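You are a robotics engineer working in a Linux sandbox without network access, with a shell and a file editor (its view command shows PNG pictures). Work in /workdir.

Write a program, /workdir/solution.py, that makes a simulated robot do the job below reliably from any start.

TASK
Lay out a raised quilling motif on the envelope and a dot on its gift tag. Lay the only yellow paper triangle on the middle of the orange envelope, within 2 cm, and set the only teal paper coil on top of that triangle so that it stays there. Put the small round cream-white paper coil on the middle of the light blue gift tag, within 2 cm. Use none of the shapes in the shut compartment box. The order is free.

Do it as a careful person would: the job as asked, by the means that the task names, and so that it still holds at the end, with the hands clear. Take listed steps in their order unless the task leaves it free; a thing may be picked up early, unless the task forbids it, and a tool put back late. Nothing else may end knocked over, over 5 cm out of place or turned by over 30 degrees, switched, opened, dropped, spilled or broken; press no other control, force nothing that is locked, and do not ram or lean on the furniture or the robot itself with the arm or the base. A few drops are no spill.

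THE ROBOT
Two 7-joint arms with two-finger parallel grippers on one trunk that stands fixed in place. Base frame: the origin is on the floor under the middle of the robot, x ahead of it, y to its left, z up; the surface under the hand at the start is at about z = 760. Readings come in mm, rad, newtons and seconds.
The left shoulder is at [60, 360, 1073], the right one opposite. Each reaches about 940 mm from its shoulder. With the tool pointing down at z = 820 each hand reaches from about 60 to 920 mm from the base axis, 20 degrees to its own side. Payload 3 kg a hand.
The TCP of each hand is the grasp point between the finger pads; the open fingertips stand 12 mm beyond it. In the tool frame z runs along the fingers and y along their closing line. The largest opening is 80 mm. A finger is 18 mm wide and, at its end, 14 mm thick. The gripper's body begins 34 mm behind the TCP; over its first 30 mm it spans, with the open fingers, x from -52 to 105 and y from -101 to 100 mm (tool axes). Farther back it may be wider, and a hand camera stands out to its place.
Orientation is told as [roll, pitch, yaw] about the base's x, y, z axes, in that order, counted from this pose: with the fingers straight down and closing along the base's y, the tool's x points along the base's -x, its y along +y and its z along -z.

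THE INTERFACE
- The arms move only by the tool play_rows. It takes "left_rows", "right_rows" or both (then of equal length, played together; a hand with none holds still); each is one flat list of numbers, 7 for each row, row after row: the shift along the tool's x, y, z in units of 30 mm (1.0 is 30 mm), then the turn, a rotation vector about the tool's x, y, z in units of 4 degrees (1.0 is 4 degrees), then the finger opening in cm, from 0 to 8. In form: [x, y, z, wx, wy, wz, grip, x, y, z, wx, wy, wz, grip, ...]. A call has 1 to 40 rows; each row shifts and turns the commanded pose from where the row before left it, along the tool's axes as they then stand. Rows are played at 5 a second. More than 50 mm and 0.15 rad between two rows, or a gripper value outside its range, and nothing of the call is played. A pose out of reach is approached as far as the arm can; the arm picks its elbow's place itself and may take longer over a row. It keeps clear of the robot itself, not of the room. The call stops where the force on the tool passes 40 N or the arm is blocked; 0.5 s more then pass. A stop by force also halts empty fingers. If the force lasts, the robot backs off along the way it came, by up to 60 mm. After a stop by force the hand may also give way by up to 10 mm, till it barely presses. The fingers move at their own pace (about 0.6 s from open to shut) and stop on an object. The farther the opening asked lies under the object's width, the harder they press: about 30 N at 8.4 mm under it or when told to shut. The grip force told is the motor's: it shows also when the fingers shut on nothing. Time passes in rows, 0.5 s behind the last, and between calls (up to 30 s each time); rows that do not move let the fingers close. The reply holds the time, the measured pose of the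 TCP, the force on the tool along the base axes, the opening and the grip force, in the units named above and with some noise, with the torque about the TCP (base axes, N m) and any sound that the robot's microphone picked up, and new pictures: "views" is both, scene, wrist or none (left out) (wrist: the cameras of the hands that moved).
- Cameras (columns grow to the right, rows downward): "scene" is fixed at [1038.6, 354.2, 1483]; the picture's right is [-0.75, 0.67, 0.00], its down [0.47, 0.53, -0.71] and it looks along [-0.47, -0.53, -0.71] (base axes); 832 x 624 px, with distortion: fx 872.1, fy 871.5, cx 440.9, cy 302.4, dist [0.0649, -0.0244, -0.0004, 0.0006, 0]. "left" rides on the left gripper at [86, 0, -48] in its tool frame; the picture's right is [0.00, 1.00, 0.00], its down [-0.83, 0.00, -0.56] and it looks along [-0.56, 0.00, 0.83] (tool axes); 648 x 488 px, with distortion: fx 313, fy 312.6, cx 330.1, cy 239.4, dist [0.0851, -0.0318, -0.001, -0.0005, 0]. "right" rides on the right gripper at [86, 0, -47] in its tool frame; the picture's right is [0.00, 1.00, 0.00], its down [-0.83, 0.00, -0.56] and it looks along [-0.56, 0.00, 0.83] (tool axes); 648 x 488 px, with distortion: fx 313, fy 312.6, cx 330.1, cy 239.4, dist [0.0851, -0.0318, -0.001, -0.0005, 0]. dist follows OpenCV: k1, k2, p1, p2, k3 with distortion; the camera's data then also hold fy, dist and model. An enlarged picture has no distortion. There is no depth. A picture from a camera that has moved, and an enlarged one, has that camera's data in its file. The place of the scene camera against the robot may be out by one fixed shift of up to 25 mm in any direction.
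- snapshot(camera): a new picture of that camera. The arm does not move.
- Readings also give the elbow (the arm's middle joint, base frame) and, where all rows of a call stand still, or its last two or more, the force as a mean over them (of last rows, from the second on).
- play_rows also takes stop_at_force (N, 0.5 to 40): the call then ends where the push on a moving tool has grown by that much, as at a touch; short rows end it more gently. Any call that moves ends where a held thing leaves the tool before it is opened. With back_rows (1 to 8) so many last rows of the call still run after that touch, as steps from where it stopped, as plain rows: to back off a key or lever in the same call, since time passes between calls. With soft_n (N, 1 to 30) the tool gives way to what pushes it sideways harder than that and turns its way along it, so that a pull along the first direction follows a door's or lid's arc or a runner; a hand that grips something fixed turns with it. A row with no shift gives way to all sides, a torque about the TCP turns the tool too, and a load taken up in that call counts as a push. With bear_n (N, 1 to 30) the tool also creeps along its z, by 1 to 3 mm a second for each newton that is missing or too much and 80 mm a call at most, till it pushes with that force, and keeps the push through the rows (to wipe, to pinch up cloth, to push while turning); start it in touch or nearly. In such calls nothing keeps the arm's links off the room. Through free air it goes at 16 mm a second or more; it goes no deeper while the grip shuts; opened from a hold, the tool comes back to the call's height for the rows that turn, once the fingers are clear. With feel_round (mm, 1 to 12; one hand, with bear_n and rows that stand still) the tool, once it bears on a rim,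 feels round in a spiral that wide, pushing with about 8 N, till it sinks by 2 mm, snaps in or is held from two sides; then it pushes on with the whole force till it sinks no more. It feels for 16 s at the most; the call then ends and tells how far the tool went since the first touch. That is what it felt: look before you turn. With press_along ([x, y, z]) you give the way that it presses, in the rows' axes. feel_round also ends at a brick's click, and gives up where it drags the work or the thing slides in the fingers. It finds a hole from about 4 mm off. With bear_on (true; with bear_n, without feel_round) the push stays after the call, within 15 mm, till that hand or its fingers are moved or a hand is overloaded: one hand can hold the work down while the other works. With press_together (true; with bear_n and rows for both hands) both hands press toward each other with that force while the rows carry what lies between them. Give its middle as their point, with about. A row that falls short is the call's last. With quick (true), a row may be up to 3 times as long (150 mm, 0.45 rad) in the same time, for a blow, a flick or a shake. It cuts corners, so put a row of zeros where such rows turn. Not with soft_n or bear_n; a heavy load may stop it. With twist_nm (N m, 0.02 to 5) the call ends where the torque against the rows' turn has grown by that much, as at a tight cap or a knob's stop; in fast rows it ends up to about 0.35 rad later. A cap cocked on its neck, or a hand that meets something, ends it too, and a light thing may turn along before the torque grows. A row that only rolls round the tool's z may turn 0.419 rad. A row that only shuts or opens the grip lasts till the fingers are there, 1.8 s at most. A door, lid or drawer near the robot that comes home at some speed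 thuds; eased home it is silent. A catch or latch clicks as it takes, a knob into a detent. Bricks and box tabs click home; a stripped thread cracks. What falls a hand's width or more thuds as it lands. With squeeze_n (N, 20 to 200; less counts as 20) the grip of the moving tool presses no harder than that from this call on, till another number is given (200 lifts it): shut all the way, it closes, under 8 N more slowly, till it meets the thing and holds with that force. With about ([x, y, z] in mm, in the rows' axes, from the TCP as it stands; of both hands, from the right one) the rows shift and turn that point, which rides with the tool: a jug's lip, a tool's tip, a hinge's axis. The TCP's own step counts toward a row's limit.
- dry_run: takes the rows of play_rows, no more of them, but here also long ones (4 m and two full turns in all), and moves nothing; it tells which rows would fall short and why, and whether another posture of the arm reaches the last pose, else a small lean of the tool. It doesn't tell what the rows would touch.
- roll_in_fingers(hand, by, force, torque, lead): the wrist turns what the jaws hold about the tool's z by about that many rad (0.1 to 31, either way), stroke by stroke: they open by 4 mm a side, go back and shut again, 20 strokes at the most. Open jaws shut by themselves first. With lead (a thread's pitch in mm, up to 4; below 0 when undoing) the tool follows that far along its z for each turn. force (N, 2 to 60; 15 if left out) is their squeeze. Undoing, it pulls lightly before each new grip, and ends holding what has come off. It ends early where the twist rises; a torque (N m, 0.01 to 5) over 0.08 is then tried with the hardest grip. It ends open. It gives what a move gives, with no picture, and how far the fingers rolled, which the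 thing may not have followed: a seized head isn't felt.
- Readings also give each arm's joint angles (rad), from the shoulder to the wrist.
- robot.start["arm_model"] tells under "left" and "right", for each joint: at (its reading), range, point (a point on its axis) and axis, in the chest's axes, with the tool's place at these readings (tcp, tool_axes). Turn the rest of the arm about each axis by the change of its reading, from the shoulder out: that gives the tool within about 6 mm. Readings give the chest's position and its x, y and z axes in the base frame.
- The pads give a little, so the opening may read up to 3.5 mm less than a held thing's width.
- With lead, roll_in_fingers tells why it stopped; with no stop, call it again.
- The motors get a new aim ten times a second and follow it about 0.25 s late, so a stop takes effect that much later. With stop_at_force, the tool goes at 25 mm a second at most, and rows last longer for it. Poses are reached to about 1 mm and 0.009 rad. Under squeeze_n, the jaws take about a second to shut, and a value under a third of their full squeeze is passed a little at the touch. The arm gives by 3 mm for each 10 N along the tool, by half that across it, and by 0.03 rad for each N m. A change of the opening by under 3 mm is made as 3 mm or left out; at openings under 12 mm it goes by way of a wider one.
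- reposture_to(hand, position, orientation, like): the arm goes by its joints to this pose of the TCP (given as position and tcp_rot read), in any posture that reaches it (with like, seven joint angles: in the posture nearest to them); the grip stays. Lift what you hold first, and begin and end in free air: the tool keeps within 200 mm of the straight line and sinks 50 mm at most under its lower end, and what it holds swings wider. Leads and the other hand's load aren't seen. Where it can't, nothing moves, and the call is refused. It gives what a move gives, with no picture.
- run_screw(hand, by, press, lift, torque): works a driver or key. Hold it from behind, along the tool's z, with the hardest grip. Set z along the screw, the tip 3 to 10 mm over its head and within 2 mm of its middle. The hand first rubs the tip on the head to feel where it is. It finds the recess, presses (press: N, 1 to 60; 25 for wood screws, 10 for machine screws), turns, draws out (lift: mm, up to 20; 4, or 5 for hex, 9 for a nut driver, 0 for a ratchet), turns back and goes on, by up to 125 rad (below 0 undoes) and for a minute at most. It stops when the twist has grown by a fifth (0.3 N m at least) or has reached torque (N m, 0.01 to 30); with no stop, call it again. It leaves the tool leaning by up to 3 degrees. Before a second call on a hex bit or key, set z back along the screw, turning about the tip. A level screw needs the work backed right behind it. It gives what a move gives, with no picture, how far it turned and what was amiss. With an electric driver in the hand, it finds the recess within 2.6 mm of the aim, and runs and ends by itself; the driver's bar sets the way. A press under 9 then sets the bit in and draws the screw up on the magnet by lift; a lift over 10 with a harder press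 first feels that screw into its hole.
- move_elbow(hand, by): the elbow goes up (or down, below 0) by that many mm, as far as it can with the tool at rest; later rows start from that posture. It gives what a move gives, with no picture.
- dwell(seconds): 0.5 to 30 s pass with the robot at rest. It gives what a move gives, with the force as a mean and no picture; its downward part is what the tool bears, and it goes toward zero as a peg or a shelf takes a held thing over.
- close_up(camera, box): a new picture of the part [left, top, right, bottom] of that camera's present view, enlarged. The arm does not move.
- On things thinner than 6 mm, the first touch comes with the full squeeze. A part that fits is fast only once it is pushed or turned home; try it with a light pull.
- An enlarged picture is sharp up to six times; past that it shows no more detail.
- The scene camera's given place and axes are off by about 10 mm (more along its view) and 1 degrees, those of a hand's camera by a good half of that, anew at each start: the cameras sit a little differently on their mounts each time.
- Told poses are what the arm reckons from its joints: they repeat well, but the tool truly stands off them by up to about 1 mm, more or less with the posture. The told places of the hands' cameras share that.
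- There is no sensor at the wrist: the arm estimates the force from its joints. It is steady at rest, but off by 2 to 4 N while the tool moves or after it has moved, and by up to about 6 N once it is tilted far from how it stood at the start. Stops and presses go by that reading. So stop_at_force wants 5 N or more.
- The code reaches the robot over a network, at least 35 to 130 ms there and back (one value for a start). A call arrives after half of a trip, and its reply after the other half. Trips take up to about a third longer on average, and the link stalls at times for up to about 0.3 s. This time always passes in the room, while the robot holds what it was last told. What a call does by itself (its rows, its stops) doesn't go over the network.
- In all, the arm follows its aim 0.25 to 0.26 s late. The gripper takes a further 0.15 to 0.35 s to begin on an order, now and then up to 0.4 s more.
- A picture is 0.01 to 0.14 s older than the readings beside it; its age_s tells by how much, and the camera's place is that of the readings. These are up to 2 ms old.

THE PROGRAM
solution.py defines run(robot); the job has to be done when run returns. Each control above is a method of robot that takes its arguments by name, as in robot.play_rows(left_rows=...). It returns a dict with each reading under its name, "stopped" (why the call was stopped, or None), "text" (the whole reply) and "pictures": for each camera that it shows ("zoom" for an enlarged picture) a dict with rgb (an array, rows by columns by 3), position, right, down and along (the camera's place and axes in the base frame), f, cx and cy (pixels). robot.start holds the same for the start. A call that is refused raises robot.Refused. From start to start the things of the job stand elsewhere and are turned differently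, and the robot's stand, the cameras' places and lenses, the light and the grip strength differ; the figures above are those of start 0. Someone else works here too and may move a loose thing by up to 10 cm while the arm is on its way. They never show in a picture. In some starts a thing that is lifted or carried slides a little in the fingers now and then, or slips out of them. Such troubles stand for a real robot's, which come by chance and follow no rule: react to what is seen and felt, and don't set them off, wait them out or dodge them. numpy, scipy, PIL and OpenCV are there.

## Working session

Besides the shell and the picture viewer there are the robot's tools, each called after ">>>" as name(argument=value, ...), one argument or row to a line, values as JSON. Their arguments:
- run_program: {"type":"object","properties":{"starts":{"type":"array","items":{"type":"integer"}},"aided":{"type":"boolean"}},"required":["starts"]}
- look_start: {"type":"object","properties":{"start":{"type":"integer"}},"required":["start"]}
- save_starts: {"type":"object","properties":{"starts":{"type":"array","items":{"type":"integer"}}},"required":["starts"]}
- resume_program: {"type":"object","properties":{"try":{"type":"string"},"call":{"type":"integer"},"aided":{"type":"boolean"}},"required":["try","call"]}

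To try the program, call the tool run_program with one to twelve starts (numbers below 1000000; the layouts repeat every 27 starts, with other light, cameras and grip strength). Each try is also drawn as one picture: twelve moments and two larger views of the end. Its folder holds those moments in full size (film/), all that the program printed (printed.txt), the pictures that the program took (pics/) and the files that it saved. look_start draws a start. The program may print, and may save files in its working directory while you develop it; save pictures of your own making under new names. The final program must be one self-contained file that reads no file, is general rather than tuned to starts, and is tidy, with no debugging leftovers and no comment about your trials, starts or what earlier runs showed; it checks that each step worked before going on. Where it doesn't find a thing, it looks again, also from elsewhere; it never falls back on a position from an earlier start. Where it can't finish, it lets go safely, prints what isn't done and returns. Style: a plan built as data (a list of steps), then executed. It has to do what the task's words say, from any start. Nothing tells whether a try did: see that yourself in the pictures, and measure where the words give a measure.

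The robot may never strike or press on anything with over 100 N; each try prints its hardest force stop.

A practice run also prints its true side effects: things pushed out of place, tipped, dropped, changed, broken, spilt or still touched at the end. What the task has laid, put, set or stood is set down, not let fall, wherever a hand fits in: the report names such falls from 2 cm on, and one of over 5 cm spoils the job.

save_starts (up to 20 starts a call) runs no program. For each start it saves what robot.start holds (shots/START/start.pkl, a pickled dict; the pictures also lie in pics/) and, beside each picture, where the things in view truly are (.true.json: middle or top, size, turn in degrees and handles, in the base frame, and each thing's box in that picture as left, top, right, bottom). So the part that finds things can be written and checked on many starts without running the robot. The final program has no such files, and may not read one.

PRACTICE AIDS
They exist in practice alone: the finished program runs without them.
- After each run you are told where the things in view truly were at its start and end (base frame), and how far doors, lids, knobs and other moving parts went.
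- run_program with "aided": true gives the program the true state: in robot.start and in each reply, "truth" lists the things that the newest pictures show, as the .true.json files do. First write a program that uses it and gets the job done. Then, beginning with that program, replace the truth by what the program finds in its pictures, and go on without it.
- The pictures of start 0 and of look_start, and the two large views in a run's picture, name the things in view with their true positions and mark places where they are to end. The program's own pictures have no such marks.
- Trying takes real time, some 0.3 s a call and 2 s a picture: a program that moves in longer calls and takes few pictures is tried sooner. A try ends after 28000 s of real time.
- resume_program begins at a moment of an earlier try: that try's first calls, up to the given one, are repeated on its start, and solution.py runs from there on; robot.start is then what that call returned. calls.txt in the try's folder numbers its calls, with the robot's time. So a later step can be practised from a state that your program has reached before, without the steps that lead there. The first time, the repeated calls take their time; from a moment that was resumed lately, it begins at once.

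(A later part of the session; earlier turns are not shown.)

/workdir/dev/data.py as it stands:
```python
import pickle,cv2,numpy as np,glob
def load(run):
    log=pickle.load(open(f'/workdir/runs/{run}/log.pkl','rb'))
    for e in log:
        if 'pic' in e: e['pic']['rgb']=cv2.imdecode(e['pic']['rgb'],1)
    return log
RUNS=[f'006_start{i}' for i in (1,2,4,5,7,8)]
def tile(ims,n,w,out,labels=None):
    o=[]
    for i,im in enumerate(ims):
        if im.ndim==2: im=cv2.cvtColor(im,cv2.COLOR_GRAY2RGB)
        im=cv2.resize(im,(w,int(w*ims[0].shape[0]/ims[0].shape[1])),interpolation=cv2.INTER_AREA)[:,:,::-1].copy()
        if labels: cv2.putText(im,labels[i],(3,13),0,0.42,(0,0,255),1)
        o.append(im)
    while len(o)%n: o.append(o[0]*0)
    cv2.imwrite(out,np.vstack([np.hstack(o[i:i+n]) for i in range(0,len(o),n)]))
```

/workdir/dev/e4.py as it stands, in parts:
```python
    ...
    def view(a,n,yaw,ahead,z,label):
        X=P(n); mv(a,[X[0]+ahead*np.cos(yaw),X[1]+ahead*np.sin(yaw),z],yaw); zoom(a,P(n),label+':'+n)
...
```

View /workdir/dev/t1.png

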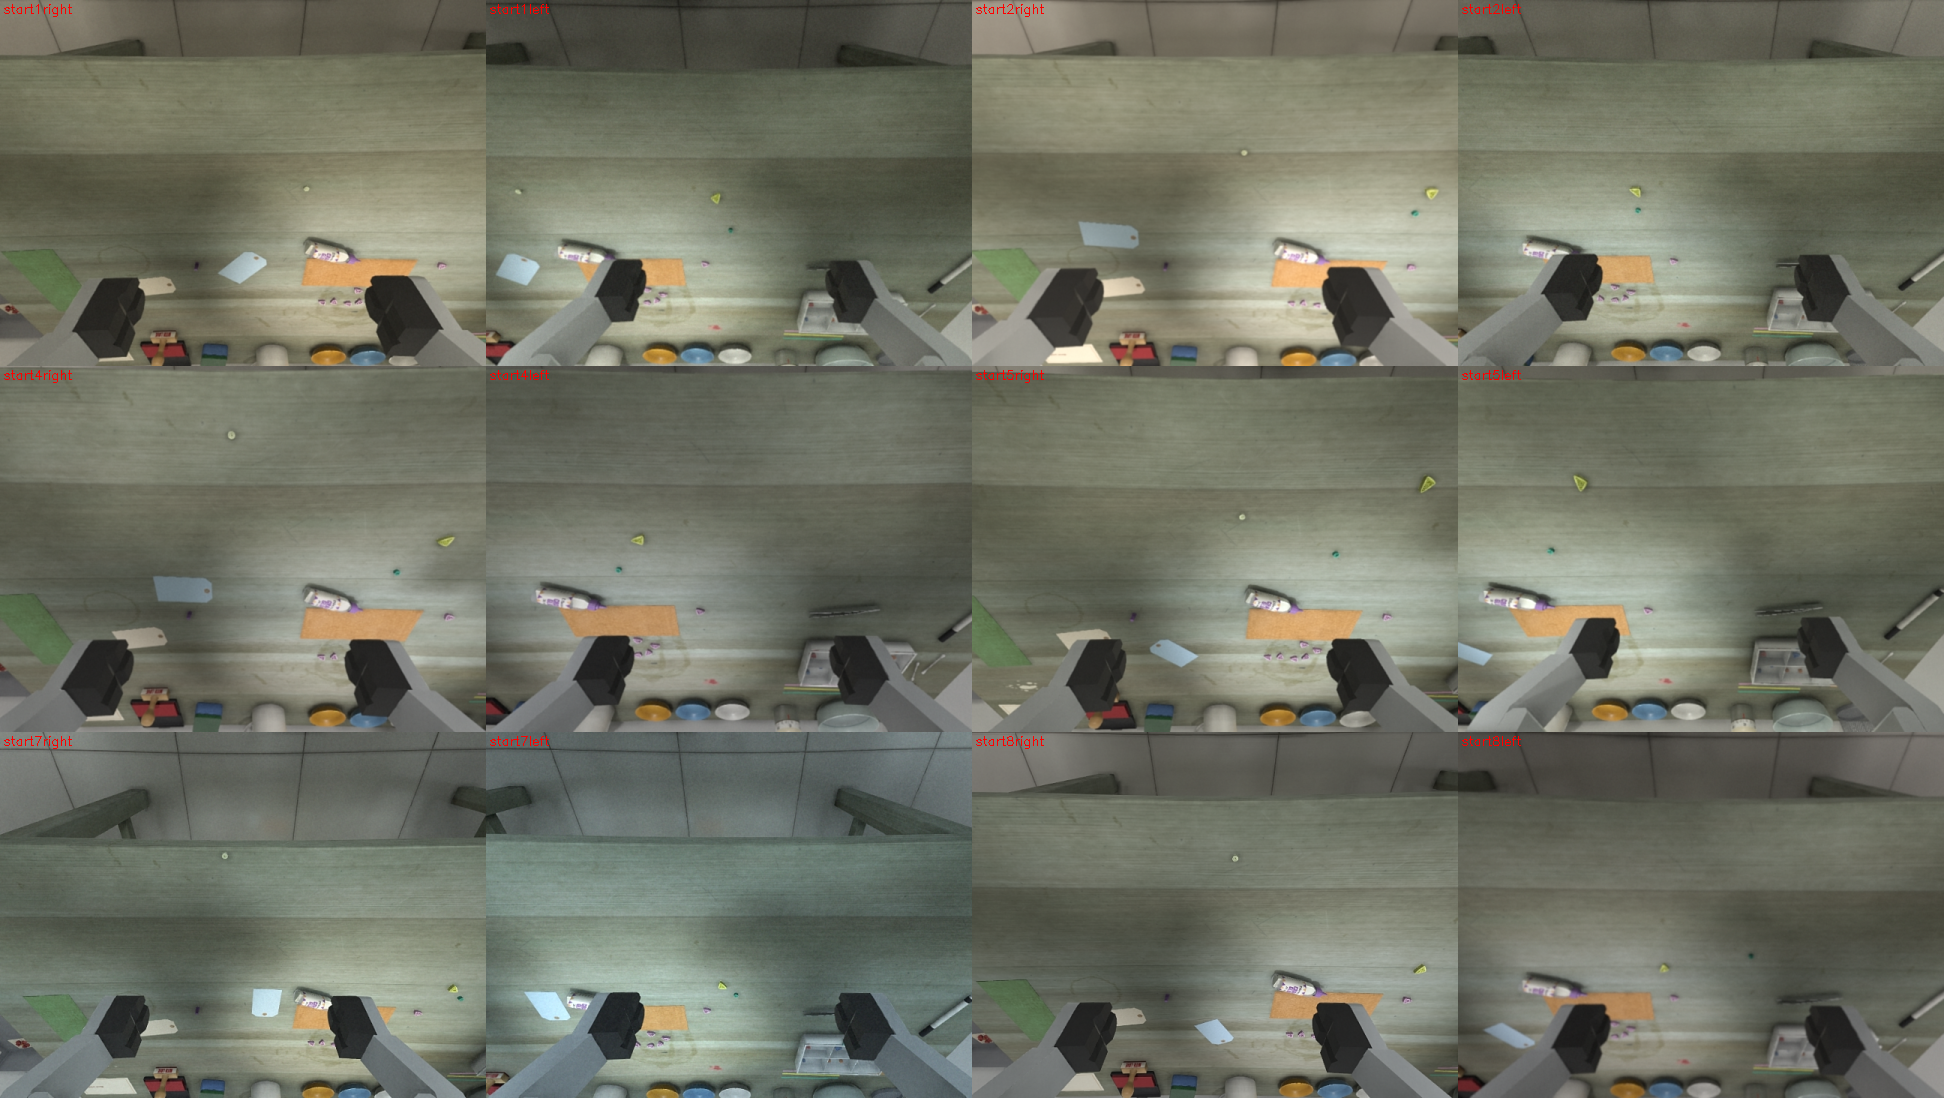

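```bash
cd /workdir/dev; cat > per.py <<'E'
import cv2
import numpy as np
from scipy import ndimage
from scipy.optimize import least_squares
from scipy.spatial.transform import Rotation

TABLE = 760.0
THICK = 5.0
DOWN = np.diag([-1.0, 1.0, -1.0])


class View:
    def __init__(self, picture, tcp, axes, opening, mount):
        self.picture, self.tcp, self.axes, self.opening = picture, tcp, axes, opening
        self.rgb = picture['rgb']
        self.remount(mount)

    def remount(self, mount):
        p = self.picture
        turn = Rotation.from_rotvec(self.axes @ mount[3:]).as_matrix()
        self.origin = np.asarray(p['position']) + self.axes @ mount[:3]
        self.frame = turn @ np.column_stack([p['right'], p['down'], p['along']])

    def project(self, points):
        p = self.picture
        local = (np.asarray(points, float) - self.origin) @ self.frame
        depth = np.maximum(local[..., 2], 1e-3)
        x, y = np.clip(local[..., 0] / depth, -1.6, 1.6), np.clip(local[..., 1] / depth, -1.3, 1.3)
        if p.get('dist') is not None:
            k1, k2, p1, p2, k3 = p['dist']
            r2 = x * x + y * y
            gain = 1 + r2 * (k1 + r2 * (k2 + r2 * k3))
            x, y = (x * gain + 2 * p1 * x * y + p2 * (r2 + 2 * x * x),
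                    y * gain + 2 * p2 * x * y + p1 * (r2 + 2 * y * y))
        return np.stack([p['cx'] + p['f'] * x, p['cy'] + p.get('fy', p['f']) * y], -1)

    def finger_mask(self, margin):
        mask = np.zeros(self.rgb.shape[:2], np.uint8)
        inner = self.opening / 2 - margin
        for side in (-1, 1):
            corners = [(x, side * y, z) for x in (-9 - margin, 9 + margin)
                       for y, z in ((inner, 12 + margin), (inner + 14 + 2 * margin, 12 + margin), (inner, -20), (110, -34), (inner + 20, -34))]
            pixels = self.project(self.tcp + np.array(corners) @ self.axes.T)
            cv2.fillConvexPoly(mask, cv2.convexHull(pixels.astype(np.int32)), 1)
        return mask


class Plan:
    """Picture laid flat on a level plane."""
    def __init__(self, view, centre, half, step, z, margin=None):
        self.step = step
        n = int(half / step)
        self.corner = np.asarray(centre[:2], float) - n * step
        grid = self.corner + step * np.stack(np.mgrid[:2 * n + 1, :2 * n + 1], -1)
        self.xy = grid
        uv = view.project(np.dstack([grid, np.full(grid.shape[:2], z)])).astype(np.float32)
        self.rgb = cv2.remap(view.rgb.astype(np.float32), uv, None, cv2.INTER_LINEAR, borderMode=cv2.BORDER_REPLICATE)
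        free = np.ones(view.rgb.shape[:2], np.uint8)
        if margin is not None:
            free -= view.finger_mask(margin)
        self.seen = cv2.remap(free, uv, None, cv2.INTER_NEAREST) > 0

    def colours(self, blur):
        log = np.log(cv2.GaussianBlur(self.rgb, (0, 0), blur / self.step) + 3)
        return np.dstack([log.mean(2), log[..., 0] - log[..., 1], log[..., 1] - log[..., 2]])
E
cat > v2.py <<'E'
from data import *
from per import *
ims=[];labs=[]
for r in RUNS[:6]:
    seen=set()
    for e in load(r):
        if e['label'] in('survey','carry:teal','carry:tri') and e['side']=='left' and e['label'] not in seen:
            seen.add(e['label'])
            v=View(e['pic'],e['p'],e['R'],e['width'],np.zeros(6))
            im=v.rgb.copy(); m=v.finger_mask(4)>0; im[m,0]=255
            ims.append(im); labs.append(r[4:]+e['label'])
tile(ims,6,324,'t1.png',labs)
E
python3 v2.py
```

```text
(no output)
```

View /workdir/dev/t1.png

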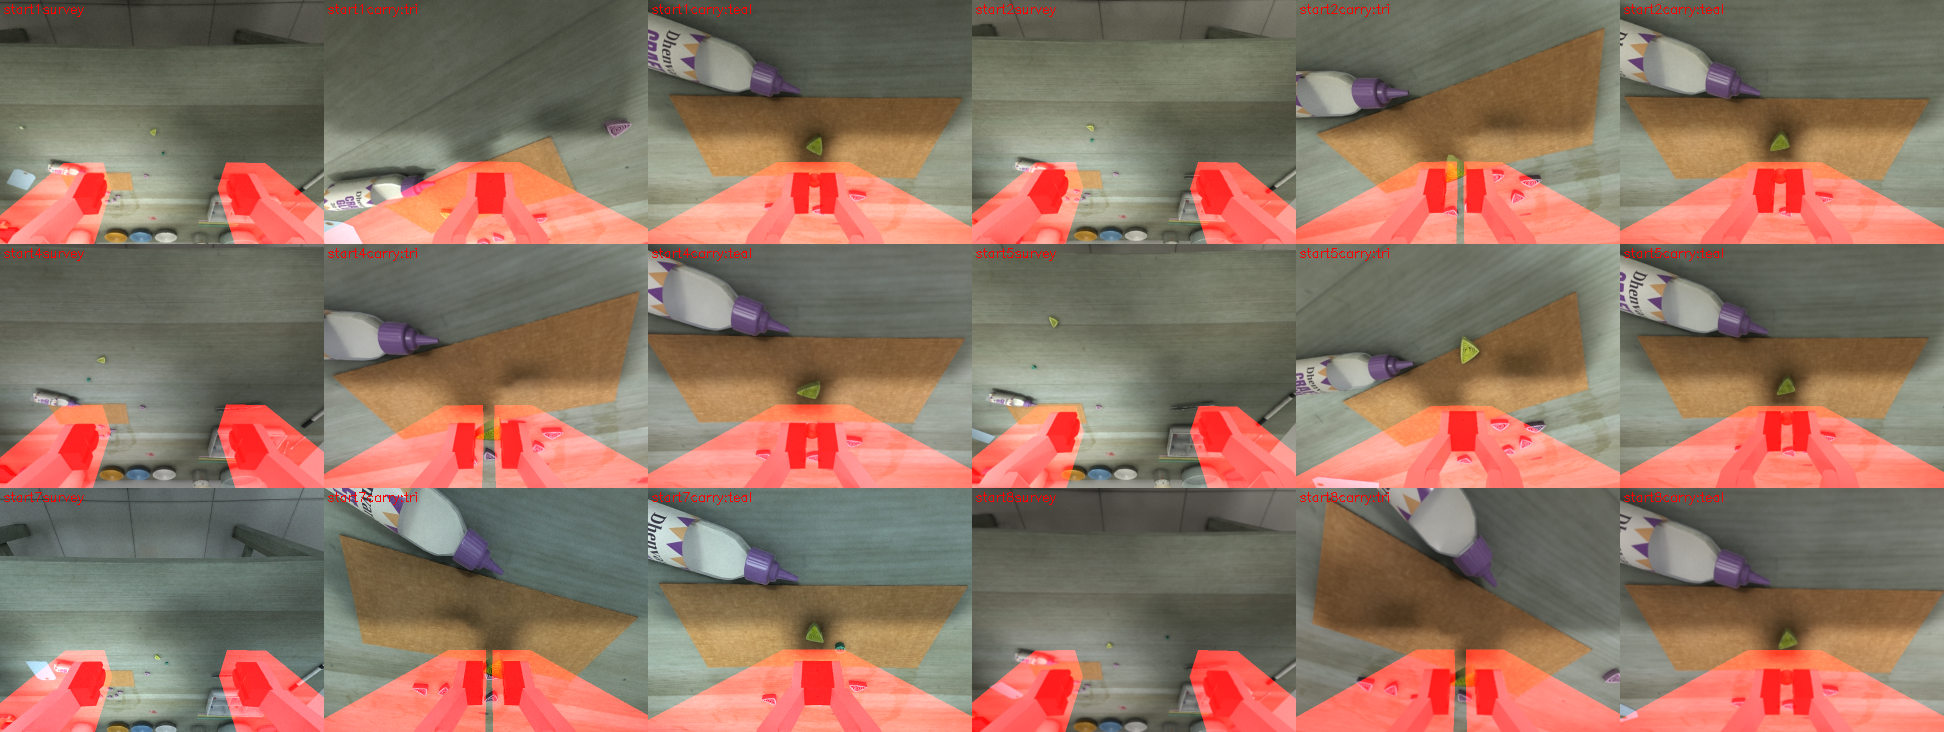

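```bash
cd /workdir/dev; cat > per.py <<'E'
import cv2
import numpy as np
from scipy import ndimage
from scipy.optimize import least_squares
from scipy.spatial.transform import Rotation

TABLE = 760.0
THICK = 5.0
DOWN = np.diag([-1.0, 1.0, -1.0])


def log_colours(rgb):
    log = np.log(np.asarray(rgb, np.float32) + 3)
    return np.stack([log.mean(-1), log[..., 0] - log[..., 1], log[..., 1] - log[..., 2]], -1)


class View:
    def __init__(self, picture, tcp, axes, mount, cast):
        self.picture, self.tcp, self.axes, self.cast = picture, tcp, axes, cast
        self.remount(mount)

    def remount(self, mount):
        p = self.picture
        turn = Rotation.from_rotvec(self.axes @ mount[3:]).as_matrix()
        self.origin = np.asarray(p['position']) + self.axes @ mount[:3]
        self.frame = turn @ np.column_stack([p['right'], p['down'], p['along']])

    def project(self, points):
        p = self.picture
        local = (np.asarray(points, float) - self.origin) @ self.frame
        depth = np.maximum(local[..., 2], 1e-3)
        x, y = np.clip(local[..., 0] / depth, -1.4, 1.4), np.clip(local[..., 1] / depth, -1.1, 1.1)
        if p.get('dist') is not None:
            k1, k2, p1, p2, k3 = p['dist']
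            r2 = x * x + y * y
            gain = 1 + r2 * (k1 + r2 * (k2 + r2 * k3))
            x, y = (x * gain + 2 * p1 * x * y + p2 * (r2 + 2 * x * x),
                    y * gain + 2 * p2 * x * y + p1 * (r2 + 2 * y * y))
        return np.stack([p['cx'] + p['f'] * x, p['cy'] + p.get('fy', p['f']) * y], -1)


class Map:
    """Picture laid flat on a level plane."""
    def __init__(self, view, centre, half, step, z, fingers=False):
        self.step = step
        n = int(half / step)
        self.xy = np.asarray(centre[:2], float) + step * np.stack(np.mgrid[-n:n + 1, -n:n + 1], -1)
        uv = view.project(np.dstack([self.xy, np.full(self.xy.shape[:2], z)])).astype(np.float32)
        rgb = view.picture['rgb'].astype(np.float32)
        self.rgb = cv2.remap(rgb, uv, None, cv2.INTER_LINEAR, borderMode=cv2.BORDER_REPLICATE)
        rows, columns = rgb.shape[:2]
        if not fingers:
            rows = min(rows, view.project(view.tcp + view.axes @ [13, 0, 16])[1])
        self.seen = (uv >= 0).all(-1) & (uv[..., 0] < columns - 1) & (uv[..., 1] < rows - 1)
        self.cast = view.cast

    def colours(self, blur):
        return log_colours(cv2.GaussianBlur(self.rgb, (0, 0), blur / self.step)) - self.cast


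def colour_cast(picture):
    c = log_colours(picture['rgb'][60:320])
    return np.array([0, *np.median(c.reshape(-1, 3), 0)[1:]], np.float32)


def spots(view, centre, half):
    flat = Map(view, centre, half, 1.0, TABLE + THICK / 2)
    colours = flat.colours(0.9)
    ground = log_colours(cv2.medianBlur(flat.rgb.astype(np.uint8), 35)) - flat.cast
    diff = colours - ground
    out = []
    for kind, score, level in (('triangle', diff[..., 2] - diff[..., 1], 0.18), ('teal', -diff[..., 1], 0.2), ('cream', diff[..., 0], 0.12)):
        labels, count = ndimage.label((score > level) & flat.seen)
        for i, box in enumerate(ndimage.find_objects(labels), 1):
            blob = labels[box] == i
            if not 8 <= blob.sum() <= 700: continue
            s = score[box]
            peak = s[blob].max()
            core = blob & (s > 0.5 * peak)
            xy = flat.xy[box][core]
            mid = xy.mean(0)
            ev = np.sqrt(np.maximum(np.linalg.eigvalsh(np.cov(xy.T)), 0)) * 4 if len(xy) > 2 else [0, 0]
            r, c = np.round((mid - flat.xy[0, 0])).astype(int)
            win = np.s_[max(r - 22, 0):r + 23, max(c - 22, 0):c + 23]
            d = np.linalg.norm(flat.xy[win] - mid, axis=-1)
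            ring = (d > (15 if kind == 'triangle' else 10)) & (d < 22) & flat.seen[win]
            if ring.sum() < 20: continue
            out.append(dict(kind=kind, xy=mid, peak=peak, area=core.sum(), ev=np.array(ev), col=np.median(colours[box][core], 0), dcol=np.median(diff[box][core], 0), ground=np.median(colours[win][ring], 0), rough=np.percentile(np.abs(colours[win][ring] - np.median(colours[win][ring], 0)), 80, axis=0)))
    return out
E
cat > allpics.py <<'E'
from data import *
from per import *
import json,os
def RR(rpy): return Rotation.from_euler('xyz',rpy).as_matrix()@DOWN
def wide():
    for s in range(40):
        st=pickle.load(open(f'/workdir/shots/{s}/start.pkl','rb'))
        T=json.load(open(f'/workdir/shots/{s}/pics/000_scene.true.json'))
        T=T if isinstance(T,list) else T.get('things',T)
        for side in('left','right'):
            pic=st['pictures'][side]
            yield f's{s}{side[0]}',View(pic,np.array(st[side+'_position']),RR(st[side+'_tcp_rot']),np.zeros(6),colour_cast(pic)),T[:5]
    for r in RUNS:
        cast={}
        for e in load(r):
            if e['label']=='survey': cast[e['side']]=colour_cast(e['pic'])
            if e['label'].startswith(('survey','sheet')):
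                yield r[4:]+e['side'][0]+e['label'],View(e['pic'],e['p'],e['R'],np.zeros(6),cast[e['side']]),e['truth']
E
cat > v3.py <<'E'
from allpics import *
import time
IDX={'triangle':0,'teal':2,'cream':3}
res=[];t=time.time();n=0
for name,v,T in wide():
    S=spots(v,v.tcp[:2]+[60,0],380); n+=1
    for k,i in IDX.items():
        c=np.array(T[i]['centre']); uv=v.project(c); vis=5<uv[0]<640 and 5<uv[1]<315
        mine=[s for s in S if s['kind']==k]
        near=[s for s in mine if np.linalg.norm(s['xy']-c[:2])<18]
        best=max(near,key=lambda s:s['peak']*s['area']) if near else None
        if vis and not best: print('missed',name,k,uv.round())
        for s in mine: s['true']=s is best; s['near']=any(s is q for q in near); s['name']=name; s['err']=s['xy']-c[:2]; res.append(s)
print((time.time()-t)/n)
pickle.dump(res,open('res.pkl','wb'))
np.set_printoptions(precision=2,suppress=True,linewidth=200)
for k in IDX:
    P=[s for s in res if s['kind']==k and s['true']]
    print(k,len(P),'false',len([s for s in res if s['kind']==k and not s['near']]))
    for f in('peak','area','ev','col','dcol','ground','rough','err'):
        print('  ',f,*np.percentile([s[f] for s in P],[0,3,50,97,100],axis=0).round(2))
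E
python3 v3.py
```

```text
missed s24r cream [462. 157.]
missed start1rsheet:tag teal [606. 262.]
missed start1rsheet:tag teal [605. 263.]
missed start1rsheet:tag cream [330. 242.]
missed start2rsheet:tag cream [329. 241.]
missed start4rsheet:tag cream [330. 239.]
missed start5rsheet:tag cream [332. 243.]
missed start7rsheet:tag cream [332. 242.]
missed start8rsheet:tag cream [331. 242.]
0.436254708096385
triangle 55 false 521
   peak 0.31 0.45 0.66 0.86 0.87
   area 9.0 44.86 135.0 187.98 218.0
   ev [2.06 5.59] [ 5.64 10.09] [11.24 16.66] [14.39 21.99] [15.77 23.35]
   col [ 4.49 -0.37  0.12] [ 4.56 -0.28  0.22] [ 4.9  -0.02  0.43] [ 5.1  -0.    0.53] [ 5.13 -0.    0.6 ]
   dcol [-0.34 -0.64 -0.09] [-0.31 -0.57 -0.03] [-0.04 -0.02  0.41] [ 0.11 -0.01  0.53] [ 0.14 -0.01  0.53]
   ground [ 4.44 -0.03 -0.07] [ 4.62 -0.01 -0.06] [ 4.97  0.   -0.01] [5.19 0.31 0.33] [5.24 0.31 0.34]
   rough [0.03 0.   0.01] [0.03 0.   0.01] [0.04 0.01 0.01] [0.08 0.01 0.04] [0.08 0.02 0.04]
   err [ -8.55 -10.55] [-7.04 -6.81] [0.85 0.39] [10.34 12.69] [16.14 17.1 ]
teal 65 false 202
   peak 0.3 0.57 0.68 1.05 1.07
   area 24.0 38.84 50.0 76.24 133.0
   ev [4.34 7.32] [6.28 7.44] [7.   9.54] [ 7.99 13.22] [11.21 15.96]
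   col [ 3.97 -0.61 -0.02] [ 4.27 -0.58 -0.01] [ 4.65 -0.5   0.03] [ 4.91 -0.41  0.13] [ 5.12 -0.01  0.39]
   dcol [-0.68 -0.8  -0.22] [-0.43 -0.78 -0.21] [-0.33 -0.51  0.04] [-0.17 -0.42  0.06] [ 0.12 -0.26  0.15]
   ground [ 4.51 -0.02 -0.06] [ 4.63 -0.02 -0.06] [ 4.99 -0.   -0.02] [5.24 0.31 0.34] [5.44 0.31 0.35]
   rough [0.03 0.   0.01] [0.03 0.   0.01] [0.05 0.01 0.01] [0.09 0.01 0.04] [0.11 0.02 0.04]
   err [ -7.86 -12.45] [-7.33 -8.71] [ 0.58 -0.99] [8.48 9.13] [14.64 12.94]
cream 35 false 2174
   peak 0.21 0.28 0.37 0.48 0.49
   area 15.0 25.14 40.0 45.0 45.0
   ev [2.87 6.43] [5.7 7.2] [7.03 7.41] [7.26 8.06] [7.27 8.06]
   col [ 4.82 -0.02  0.01] [ 4.87 -0.02  0.02] [ 5.11 -0.01  0.05] [ 5.31 -0.    0.07] [5.36 0.01 0.07]
   dcol [ 0.14 -0.04  0.02] [ 0.23 -0.04  0.02] [ 0.3  -0.02  0.03] [ 0.39 -0.    0.06] [0.41 0.   0.07]
   ground [ 4.48 -0.03 -0.03] [ 4.5  -0.01 -0.02] [4.82 0.01 0.01] [5.13 0.03 0.04] [5.14 0.04 0.04]
   rough [0.03 0.   0.01] [0.03 0.   0.01] [0.06 0.01 0.01] [0.1  0.03 0.02] [0.11 0.05 0.05]
   err [ -8.94 -16.64] [ -7.93 -11.75] [ 2.47 -1.06] [12.42  9.02] [14.73 11.17]
```

```bash
cd /workdir/dev; python3 - <<'E'
s=open('per.py').read()
s=s[:s.index('def spots')]+'''
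def likeness(kind, colours):
    light, red, yellow = np.moveaxis(colours, -1, 0)
    if kind == 'triangle': return yellow - np.abs(red + 0.02)
    if kind == 'teal': return -red - 0.7 * np.abs(yellow)
    if kind == 'cream': return light - 1.6 * np.hypot(red + 0.01, yellow - 0.05)
    if kind == 'envelope': return 0.22 - np.hypot(red - 0.3, yellow - 0.3)
    if kind == 'tag': return 0.13 - np.hypot(red + 0.1, yellow + 0.22)

def spots(view, kind, centre, half):
    flat = Map(view, centre, half, 1.0, TABLE + THICK / 2)
    colours = flat.colours(0.9)
    score = likeness(kind, colours)
    if kind == 'cream':
        score = score - likeness(kind, log_colours(cv2.medianBlur(flat.rgb.astype(np.uint8), 31)) - flat.cast)
    out = []
    labels, count = ndimage.label((score > 0.16) & flat.seen)
    for i, box in enumerate(ndimage.find_objects(labels), 1):
        blob = labels[box] == i
        if not 8 <= blob.sum() <= 700: continue
        s = score[box]
        peak = s[blob].max()
        core = blob & (s > 0.45 * peak)
        xy = flat.xy[box][core]
        mid = xy.mean(0)
        ev = np.sqrt(np.maximum(np.linalg.eigvalsh(np.cov(xy.T)), 0)) * 4 if len(xy) > 2 else [0, 0]
        r, c = np.round((mid - flat.xy[0, 0])).astype(int)
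        win = np.s_[max(r - 24, 0):r + 25, max(c - 24, 0):c + 25]
        d = np.linalg.norm(flat.xy[win] - mid, axis=-1)
        ring = (d > (15 if kind == 'triangle' else 10)) & (d < 24) & flat.seen[win]
        if ring.sum() < 20: continue
        out.append(dict(kind=kind, xy=mid, peak=peak, area=core.sum(), ev=np.array(ev), col=np.median(colours[box][core], 0), ground=np.median(colours[win][ring], 0), rough=np.percentile(np.abs(colours[win][ring] - np.median(colours[win][ring], 0)), 80, axis=0)))
    return out
'''
open('per.py','w').write(s)
s=open('v3.py').read().replace("S=spots(v,v.tcp[:2]+[60,0],380)","S=sum([spots(v,k,v.tcp[:2]+[60,0],380) for k in IDX],[])").replace("'dcol',","")
s+='''
LIM={'triangle':(0.28,8,19,11,26),'teal':(0.28,5,11,6,17),'cream':(0.22,4.5,10,5.5,12)}
for s in res:
    p,a,b,c,d=LIM[s['kind']]
    ok=s['peak']>p and a<s['ev'][0]<b and c<s['ev'][1]<d
    if ok!=s['true'] and (s['true'] or not s['near']): print('TRUE-rejected' if s['true'] else 'false',s['name'],s['kind'],s['xy'].round(),round(s['peak'],2),s['ev'],s['col'],s['ground'],s['rough'])
'''
open('v3.py','w').write(s)
E
python3 v3.py | cut -c1-170 | head -120
```

```text
missed s24r cream [462. 157.]
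missed start1rsheet:tag teal [606. 262.]
missed start1rsheet:tag teal [605. 263.]
0.6904203277081251
triangle 55 false 31
   peak 0.31 0.42 0.62 0.82 0.86
   area 10.0 38.04 153.0 202.22 225.0
   ev [2.06 6.32] [5.54 9.47] [12.26 17.3 ] [14.72 20.9 ] [16.03 25.33]
   col [ 4.49 -0.04  0.25] [ 4.61 -0.03  0.31] [ 4.92 -0.01  0.43] [5.11 0.05 0.55] [5.15 0.06 0.58]
   ground [ 4.44 -0.03 -0.07] [ 4.63 -0.01 -0.06] [ 4.97  0.   -0.01] [5.19 0.31 0.33] [5.23 0.31 0.34]
   rough [0.03 0.   0.01] [0.03 0.   0.01] [0.04 0.01 0.01] [0.08 0.01 0.04] [0.09 0.01 0.04]
   err [ -8.74 -10.55] [-7.82 -8.28] [0.28 0.53] [10.39 11.3 ] [16.1  13.79]
teal 65 false 36
   peak 0.53 0.56 0.65 0.76 0.78
   area 26.0 32.76 55.0 69.0 76.0
   ev [4.34 7.35] [5.4  7.93] [7.41 9.61] [ 8.02 11.69] [ 8.13 13.02]
   col [ 4.01 -0.6  -0.02] [ 4.29 -0.57 -0.01] [ 4.66 -0.49  0.03] [ 4.89 -0.42  0.1 ] [ 5.07 -0.39  0.1 ]
   ground [ 4.52 -0.02 -0.06] [ 4.64 -0.02 -0.06] [ 4.99 -0.   -0.02] [5.24 0.31 0.34] [5.45 0.31 0.35]
   rough [0.03 0.   0.01] [0.03 0.   0.01] [0.05 0.01 0.02] [0.1  0.01 0.04] [0.12 0.02 0.04]
   err [ -7.76 -12.09] [-7.29 -8.84] [ 0.65 -0.96] [8.29 8.55] [14.85 10.05]
cream 41 false 1543
   peak 0.26 0.31 0.41 0.52 0.52
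   area 17.0 29.0 45.0 50.8 52.0
   ev [3.2  7.19] [5.9  7.26] [7.25 7.94] [7.96 8.57] [8.   8.61]
   col [ 4.82 -0.04 -0.01] [ 4.87 -0.03 -0.  ] [ 5.1  -0.01  0.05] [5.35 0.   0.07] [5.42 0.01 0.07]
   ground [ 4.48 -0.1  -0.23] [ 4.53 -0.1  -0.22] [4.84 0.01 0.01] [5.24 0.03 0.03] [5.47 0.04 0.04]
   rough [0.02 0.   0.  ] [0.03 0.   0.  ] [0.06 0.01 0.01] [0.1  0.03 0.02] [0.11 0.05 0.05]
   err [ -8.85 -16.55] [ -7.76 -11.27] [ 2.62 -1.12] [11.32  8.88] [14.77 11.09]
false s0l cream [727. -82.] 0.43 [ 4.86 11.38] [5.19 0.09 0.05] [5.15 0.29 0.29] [0.08 0.22 0.26]
false s0l cream [817. 487.] 0.27 [5.26 8.65] [ 4.61  0.01 -0.05] [ 4.56  0.   -0.04] [0.51 0.08 0.07]
false s0l cream [821. 363.] 0.23 [ 6.72 11.99] [ 4.87  0.03 -0.06] [ 4.49  0.01 -0.04] [0.38 0.03 0.07]
false s0l cream [850. 450.] 0.25 [ 7.39 11.01] [ 4.71  0.01 -0.11] [ 4.67 -0.   -0.11] [0.25 0.05 0.08]
false s0l cream [849. 628.] 0.34 [4.79 5.74] [ 5.08  0.03 -0.06] [4.59 0.02 0.04] [0.16 0.02 0.03]
false s0l cream [852. 492.] 0.25 [5.07 7.4 ] [ 4.78  0.03 -0.09] [ 4.65  0.02 -0.08] [0.23 0.07 0.03]
false s1l cream [ 616. -101.] 0.3 [ 4.6 10. ] [ 5.22  0.04 -0.07] [ 4.95  0.   -0.05] [0.31 0.05 0.06]
false s1l cream [768. 494.] 0.26 [7.21 9.52] [ 4.39  0.01 -0.04] [ 4.17 -0.01 -0.03] [0.49 0.12 0.06]
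false s1r cream [785.  55.] 0.26 [ 4.75 11.2 ] [ 5.05  0.02 -0.01] [ 4.94  0.04 -0.04] [0.23 0.12 0.14]
false s2l cream [ 628. -112.] 0.38 [6.66 8.65] [ 5.38  0.05 -0.12] [ 5.14  0.04 -0.04] [0.18 0.13 0.23]
false s2l cream [765. 351.] 0.25 [ 6.92 10.93] [ 4.72  0.02 -0.03] [ 4.41  0.02 -0.01] [0.4  0.03 0.07]
TRUE-rejected s2r cream [ 428. -163.] 0.42 [3.2  7.19] [ 5.08 -0.01  0.06] [4.78 0.04 0.02] [0.04 0.01 0.01]
false s4l cream [ 632. -100.] 0.49 [ 4.78 11.9 ] [4.99 0.09 0.07] [4.98 0.29 0.31] [0.06 0.19 0.25]
false s4l cream [740.  38.] 0.22 [4.65 7.29] [ 5.09  0.01 -0.01] [ 5.08  0.02 -0.02] [0.15 0.12 0.14]
false s4r cream [ 582. -708.] 0.23 [5.4  7.33] [ 4.99  0.05 -0.08] [ 4.63  0.02 -0.02] [0.32 0.04 0.06]
false s5l cream [ 626. -137.] 0.5 [ 4.51 11.14] [5.13 0.06 0.04] [5.09 0.29 0.32] [0.08 0.24 0.28]
false s5l cream [708. 383.] 0.28 [4.98 8.15] [ 4.62  0.02 -0.04] [ 4.55 -0.01 -0.02] [0.49 0.05 0.07]
false s5l cream [709. 437.] 0.44 [6.75 9.71] [ 4.58  0.02 -0.03] [ 4.47  0.01 -0.  ] [0.44 0.11 0.06]
false s5l cream [739. 415.] 0.23 [6.66 9.84] [ 4.64  0.03 -0.08] [ 4.56  0.02 -0.07] [0.17 0.07 0.08]
false s5l cream [741. 479.] 0.23 [4.67 8.88] [ 4.58  0.04 -0.06] [ 4.45  0.06 -0.05] [0.21 0.1  0.05]
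false s5l cream [754. 460.] 0.22 [6.98 8.17] [ 4.54  0.05 -0.05] [ 4.46  0.05 -0.05] [0.2  0.08 0.04]
false s6l cream [757. 436.] 0.38 [ 7.19 10.1 ] [ 4.32  0.01 -0.05] [ 4.24  0.   -0.03] [0.45 0.1  0.06]
false s6l cream [801. 400.] 0.27 [ 5.69 10.12] [ 4.25  0.   -0.12] [ 4.22 -0.01 -0.14] [0.2  0.05 0.09]
false s6l cream [802. 374.] 0.3 [5.09 5.76] [ 4.41  0.03 -0.08] [ 4.32  0.02 -0.09] [0.14 0.04 0.07]
false s8l cream [775. 489.] 0.26 [5.79 6.73] [ 4.33 -0.02 -0.06] [ 4.14 -0.01 -0.05] [0.49 0.13 0.04]
false s9l cream [774. 497.] 0.23 [ 5.93 11.89] [ 4.42  0.02 -0.06] [ 3.92  0.   -0.04] [0.52 0.05 0.07]
false s9r cream [786.  99.] 0.25 [5.18 9.88] [ 5.03  0.01 -0.  ] [ 4.97  0.03 -0.04] [0.18 0.14 0.16]
false s9r cream [ 868. -523.] 0.32 [4.83 6.08] [4.5  0.02 0.01] [4.28 0.03 0.04] [0.05 0.01 0.02]
false s9r cream [ 877. -503.] 0.51 [ 7.69 11.12] [ 4.75  0.03 -0.  ] [4.29 0.03 0.03] [0.05 0.01 0.02]
false s9r cream [ 880. -493.] 0.48 [5.04 6.21] [4.65 0.03 0.  ] [4.29 0.03 0.03] [0.06 0.01 0.02]
false s9r cream [ 883. -529.] 0.45 [5.2  7.23] [ 4.59  0.02 -0.  ] [4.28 0.03 0.03] [0.05 0.01 0.01]
false s10l cream [796.  85.] 0.22 [5.61 8.49] [4.89 0.01 0.01] [ 4.85  0.04 -0.01] [0.16 0.14 0.18]
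false s10l cream [799.   9.] 0.25 [ 7.58 10.65] [4.84 0.   0.01] [4.73 0.04 0.02] [0.18 0.14 0.22]
false s10r cream [ 684. -565.] 0.39 [ 5.46 10.81] [ 4.02 -0.04  0.04] [ 3.96 -0.2   0.23] [0.06 0.17 0.18]
false s10r cream [691. 156.] 0.59 [ 4.89 11.96] [4.85 0.07 0.05] [4.75 0.3  0.32] [0.04 0.19 0.22]
false s11l cream [615. -69.] 0.31 [ 4.65 10.99] [ 5.3   0.02 -0.09] [ 5.05 -0.01 -0.07] [0.32 0.05 0.05]
false s11r cream [793.  99.] 0.25 [ 4.89 10.53] [ 4.96 -0.01 -0.03] [ 4.92  0.01 -0.07] [0.19 0.14 0.15]
false s12l cream [712. 538.] 0.37 [8.34 9.89] [ 4.34  0.04 -0.02] [4.03 0.04 0.01] [0.52 0.12 0.06]
false s12r cream [735.  11.] 0.23 [5.62 6.21] [ 4.97 -0.02 -0.05] [ 4.92 -0.   -0.05] [0.15 0.08 0.11]
false s12r cream [ 821. -498.] 0.43 [ 8.02 10.88] [4.67 0.05 0.03] [4.35 0.06 0.05] [0.24 0.01 0.02]
false s12r cream [ 824. -487.] 0.26 [4.5  5.85] [4.54 0.05 0.04] [4.33 0.06 0.05] [0.14 0.01 0.02]
false s13l cream [ 721. -150.] 0.46 [ 4.51 11.54] [5.02 0.08 0.04] [4.99 0.29 0.3 ] [0.06 0.15 0.25]
false s13r cream [698. -59.] 0.24 [ 4.79 10.04] [ 4.96 -0.02 -0.05] [ 4.94  0.02 -0.05] [0.13 0.26 0.32]
false s14l cream [ 667. -166.] 0.33 [ 4.64 10.93] [ 5.13  0.04 -0.06] [ 4.86 -0.   -0.04] [0.31 0.06 0.05]
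false s14l cream [799.  -1.] 0.23 [5.84 9.58] [4.92 0.04 0.01] [4.79 0.09 0.04] [0.1  0.21 0.27]
false s14l cream [817. 441.] 0.28 [6.26 8.66] [ 4.19  0.01 -0.07] [ 4.09 -0.   -0.06] [0.51 0.09 0.05]
false s14l cream [847. -89.] 0.26 [6.3  7.95] [4.81 0.02 0.  ] [4.67 0.03 0.04] [0.1  0.04 0.09]
false s15l cream [623. -63.] 0.36 [ 5.24 11.46] [ 5.35  0.03 -0.07] [ 5.15  0.04 -0.07] [0.31 0.06 0.06]
false s16l cream [786.  45.] 0.24 [6.13 9.56] [4.94 0.02 0.03] [4.91 0.05 0.01] [0.15 0.11 0.14]
false s16l cream [790. -29.] 0.23 [4.76 9.87] [4.88 0.02 0.04] [4.82 0.05 0.04] [0.15 0.08 0.14]
false s16l cream [802. 434.] 0.29 [ 7.66 11.12] [ 4.24 -0.02 -0.13] [ 4.18 -0.02 -0.14] [0.18 0.04 0.07]
false s17l cream [788. 409.] 0.23 [4.64 8.62] [ 4.46  0.01 -0.07] [ 4.17  0.   -0.06] [0.44 0.02 0.08]
false s17l cream [805.  85.] 0.24 [6.23 8.06] [5.05 0.02 0.02] [4.91 0.06 0.03] [0.15 0.15 0.22]
false s17r cream [794. 103.] 0.24 [5.52 7.89] [4.93 0.03 0.04] [4.83 0.05 0.02] [0.19 0.13 0.17]
false s17r cream [796.  78.] 0.23 [5.19 7.42] [4.92 0.03 0.03] [ 4.83  0.05 -0.  ] [0.2  0.15 0.18]
false s18l cream [716. 360.] 0.28 [7.95 9.33] [ 4.53  0.02 -0.05] [ 4.23  0.02 -0.01] [0.4  0.02 0.06]
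false s18l cream [720. 502.] 0.34 [8.46 9.6 ] [ 4.29  0.02 -0.04] [ 4.03  0.01 -0.02] [0.51 0.14 0.07]
false s18l cream [735.  36.] 0.27 [ 6.13 10.21] [4.89 0.02 0.01] [ 4.81  0.05 -0.  ] [0.17 0.16 0.22]
false s18r cream [745.  33.] 0.29 [ 6.82 11.3 ] [ 4.87  0.02 -0.01] [ 4.78  0.05 -0.06] [0.23 0.15 0.18]
false s20l cream [791. 509.] 0.25 [ 8.67 10.94] [ 4.39  0.01 -0.09] [ 4.2   0.08 -0.07] [0.19 0.13 0.06]
false s20l cream [835. 420.] 0.3 [6.89 9.09] [ 4.51  0.01 -0.1 ] [ 4.32  0.01 -0.11] [0.15 0.02 0.02]
false s20r cream [ 766. -431.] 0.45 [4.84 9.56] [4.85 0.08 0.  ] [4.88 0.08 0.01] [0.58 0.06 0.02]
false s21l cream [769. 484.] 0.24 [ 5.01 11.29] [ 4.34  0.   -0.07] [ 4.25 -0.01 -0.05] [0.48 0.07 0.07]
false s21r cream [795.  37.] 0.29 [ 7.68 11.28] [5.13 0.02 0.02] [ 5.04  0.05 -0.02] [0.18 0.15 0.18]
false s21r cream [ 800. -531.] 0.34 [ 7.51 11.85] [ 4.38 -0.02  0.03] [ 4.25 -0.01  0.05] [0.21 0.19 0.2 ]
false s22l cream [668. -61.] 0.29 [ 4.51 10.05] [ 5.4   0.02 -0.07] [ 5.15 -0.   -0.05] [0.3  0.04 0.05]
false s23l cream [742.  78.] 0.23 [4.96 6.59] [4.96 0.02 0.01] [ 4.97  0.04 -0.02] [0.16 0.15 0.18]
false s23l cream [796. 473.] 0.26 [4.88 9.84] [ 4.63  0.03 -0.09] [ 4.45  0.03 -0.09] [0.14 0.02 0.02]
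false s23r cream [ 637. -575.] 0.41 [ 4.93 11.94] [ 4.17 -0.04  0.06] [ 4.11 -0.2   0.24] [0.08 0.17 0.18]
false s23r cream [732.  99.] 0.28 [ 5.23 10.28] [5.02 0.01 0.01] [ 4.95  0.03 -0.02] [0.2  0.1  0.12]
false s23r cream [ 830. -513.] 0.46 [ 8.67 10.87] [ 4.66  0.04 -0.01] [4.3  0.04 0.02] [0.11 0.01 0.02]
false s23r cream [ 833. -501.] 0.36 [5.82 7.83] [4.55 0.04 0.  ] [4.29 0.04 0.02] [0.08 0.01 0.02]
false s23r cream [ 836. -539.] 0.31 [5.25 7.23] [4.53 0.05 0.  ] [4.27 0.04 0.03] [0.13 0.01 0.02]
false s24l cream [ 678. -129.] 0.28 [4.55 9.61] [ 5.4   0.05 -0.05] [ 5.16  0.02 -0.04] [0.3  0.05 0.05]
false s24r cream [833.  41.] 0.27 [ 5.44 10.71] [5.46 0.02 0.02] [ 5.36  0.06 -0.  ] [0.15 0.09 0.16]
false s24r cream [838. -34.] 0.22 [5.17 9.39] [5.42 0.03 0.02] [5.3  0.06 0.04] [0.14 0.07 0.19]
false s25r cream [746.  93.] 0.34 [ 8.16 11.44] [5.04 0.03 0.03] [ 4.94  0.05 -0.  ] [0.18 0.14 0.16]
false s25r cream [748.  16.] 0.26 [5.36 9.43] [4.95 0.02 0.02] [4.89 0.05 0.02] [0.16 0.1  0.15]
false s26l cream [721. 497.] 0.39 [6.7  9.75] [ 4.72  0.03 -0.02] [ 4.59  0.03 -0.  ] [0.54 0.1  0.07]
false s26l cream [726. 542.] 0.23 [ 5.21 11.7 ] [ 4.96  0.05 -0.02] [ 4.72  0.05 -0.02] [0.39 0.03 0.04]
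false s26l cream [770. 455.] 0.23 [ 7.76 11.09] [ 4.66  0.03 -0.06] [ 4.55  0.   -0.11] [0.15 0.06 0.1 ]
false s26r cream [742.  26.] 0.24 [ 6.95 10.76] [ 5.14 -0.01 -0.04] [ 5.1   0.01 -0.07] [0.17 0.11 0.11]
false s26r cream [ 825. -554.] 0.44 [ 7.67 10.53] [ 4.92  0.05 -0.  ] [4.54 0.05 0.04] [0.04 0.01 0.02]
false s27l cream [830. 512.] 0.4 [ 7.97 11.91] [ 4.41  0.02 -0.06] [ 4.3   0.01 -0.04] [0.46 0.11 0.06]
false s27l cream [846.  46.] 0.26 [7.57 8.39] [5.09 0.01 0.01] [ 5.05  0.04 -0.01] [0.15 0.14 0.18]
false s28l cream [727. 607.] 0.9 [5.12 8.39] [ 4.04  0.01 -0.01] [3.52 0.02 0.02] [0.65 0.04 0.08]
false s28l cream [817. 383.] 0.31 [ 6.82 11.17] [ 4.57  0.03 -0.09] [ 4.42  0.03 -0.09] [0.3  0.02 0.01]
false s29l teal [762. 468.] 0.44 [10.09 16.24] [ 4.53 -0.4   0.  ] [ 4.47 -0.01 -0.06] [0.57 0.04 0.13]
false s30r cream [ 844. -623.] 0.3 [6.87 9.96] [ 4.48 -0.    0.05] [ 4.49 -0.01  0.05] [0.04 0.18 0.16]
TRUE-rejected s32l triangle [384.  36.] 0.38 [2.06 7.43] [ 4.49 -0.    0.29] [4.44 0.02 0.03] [0.05 0.01 0.01]
false s32l cream [738. -68.] 0.23 [ 7.24 11.01] [4.9  0.01 0.04] [4.77 0.04 0.02] [0.17 0.14 0.21]
false s32l cream [753. 395.] 0.26 [5.47 7.1 ] [ 4.3  -0.   -0.14] [ 4.34  0.   -0.14] [0.2  0.04 0.07]
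```

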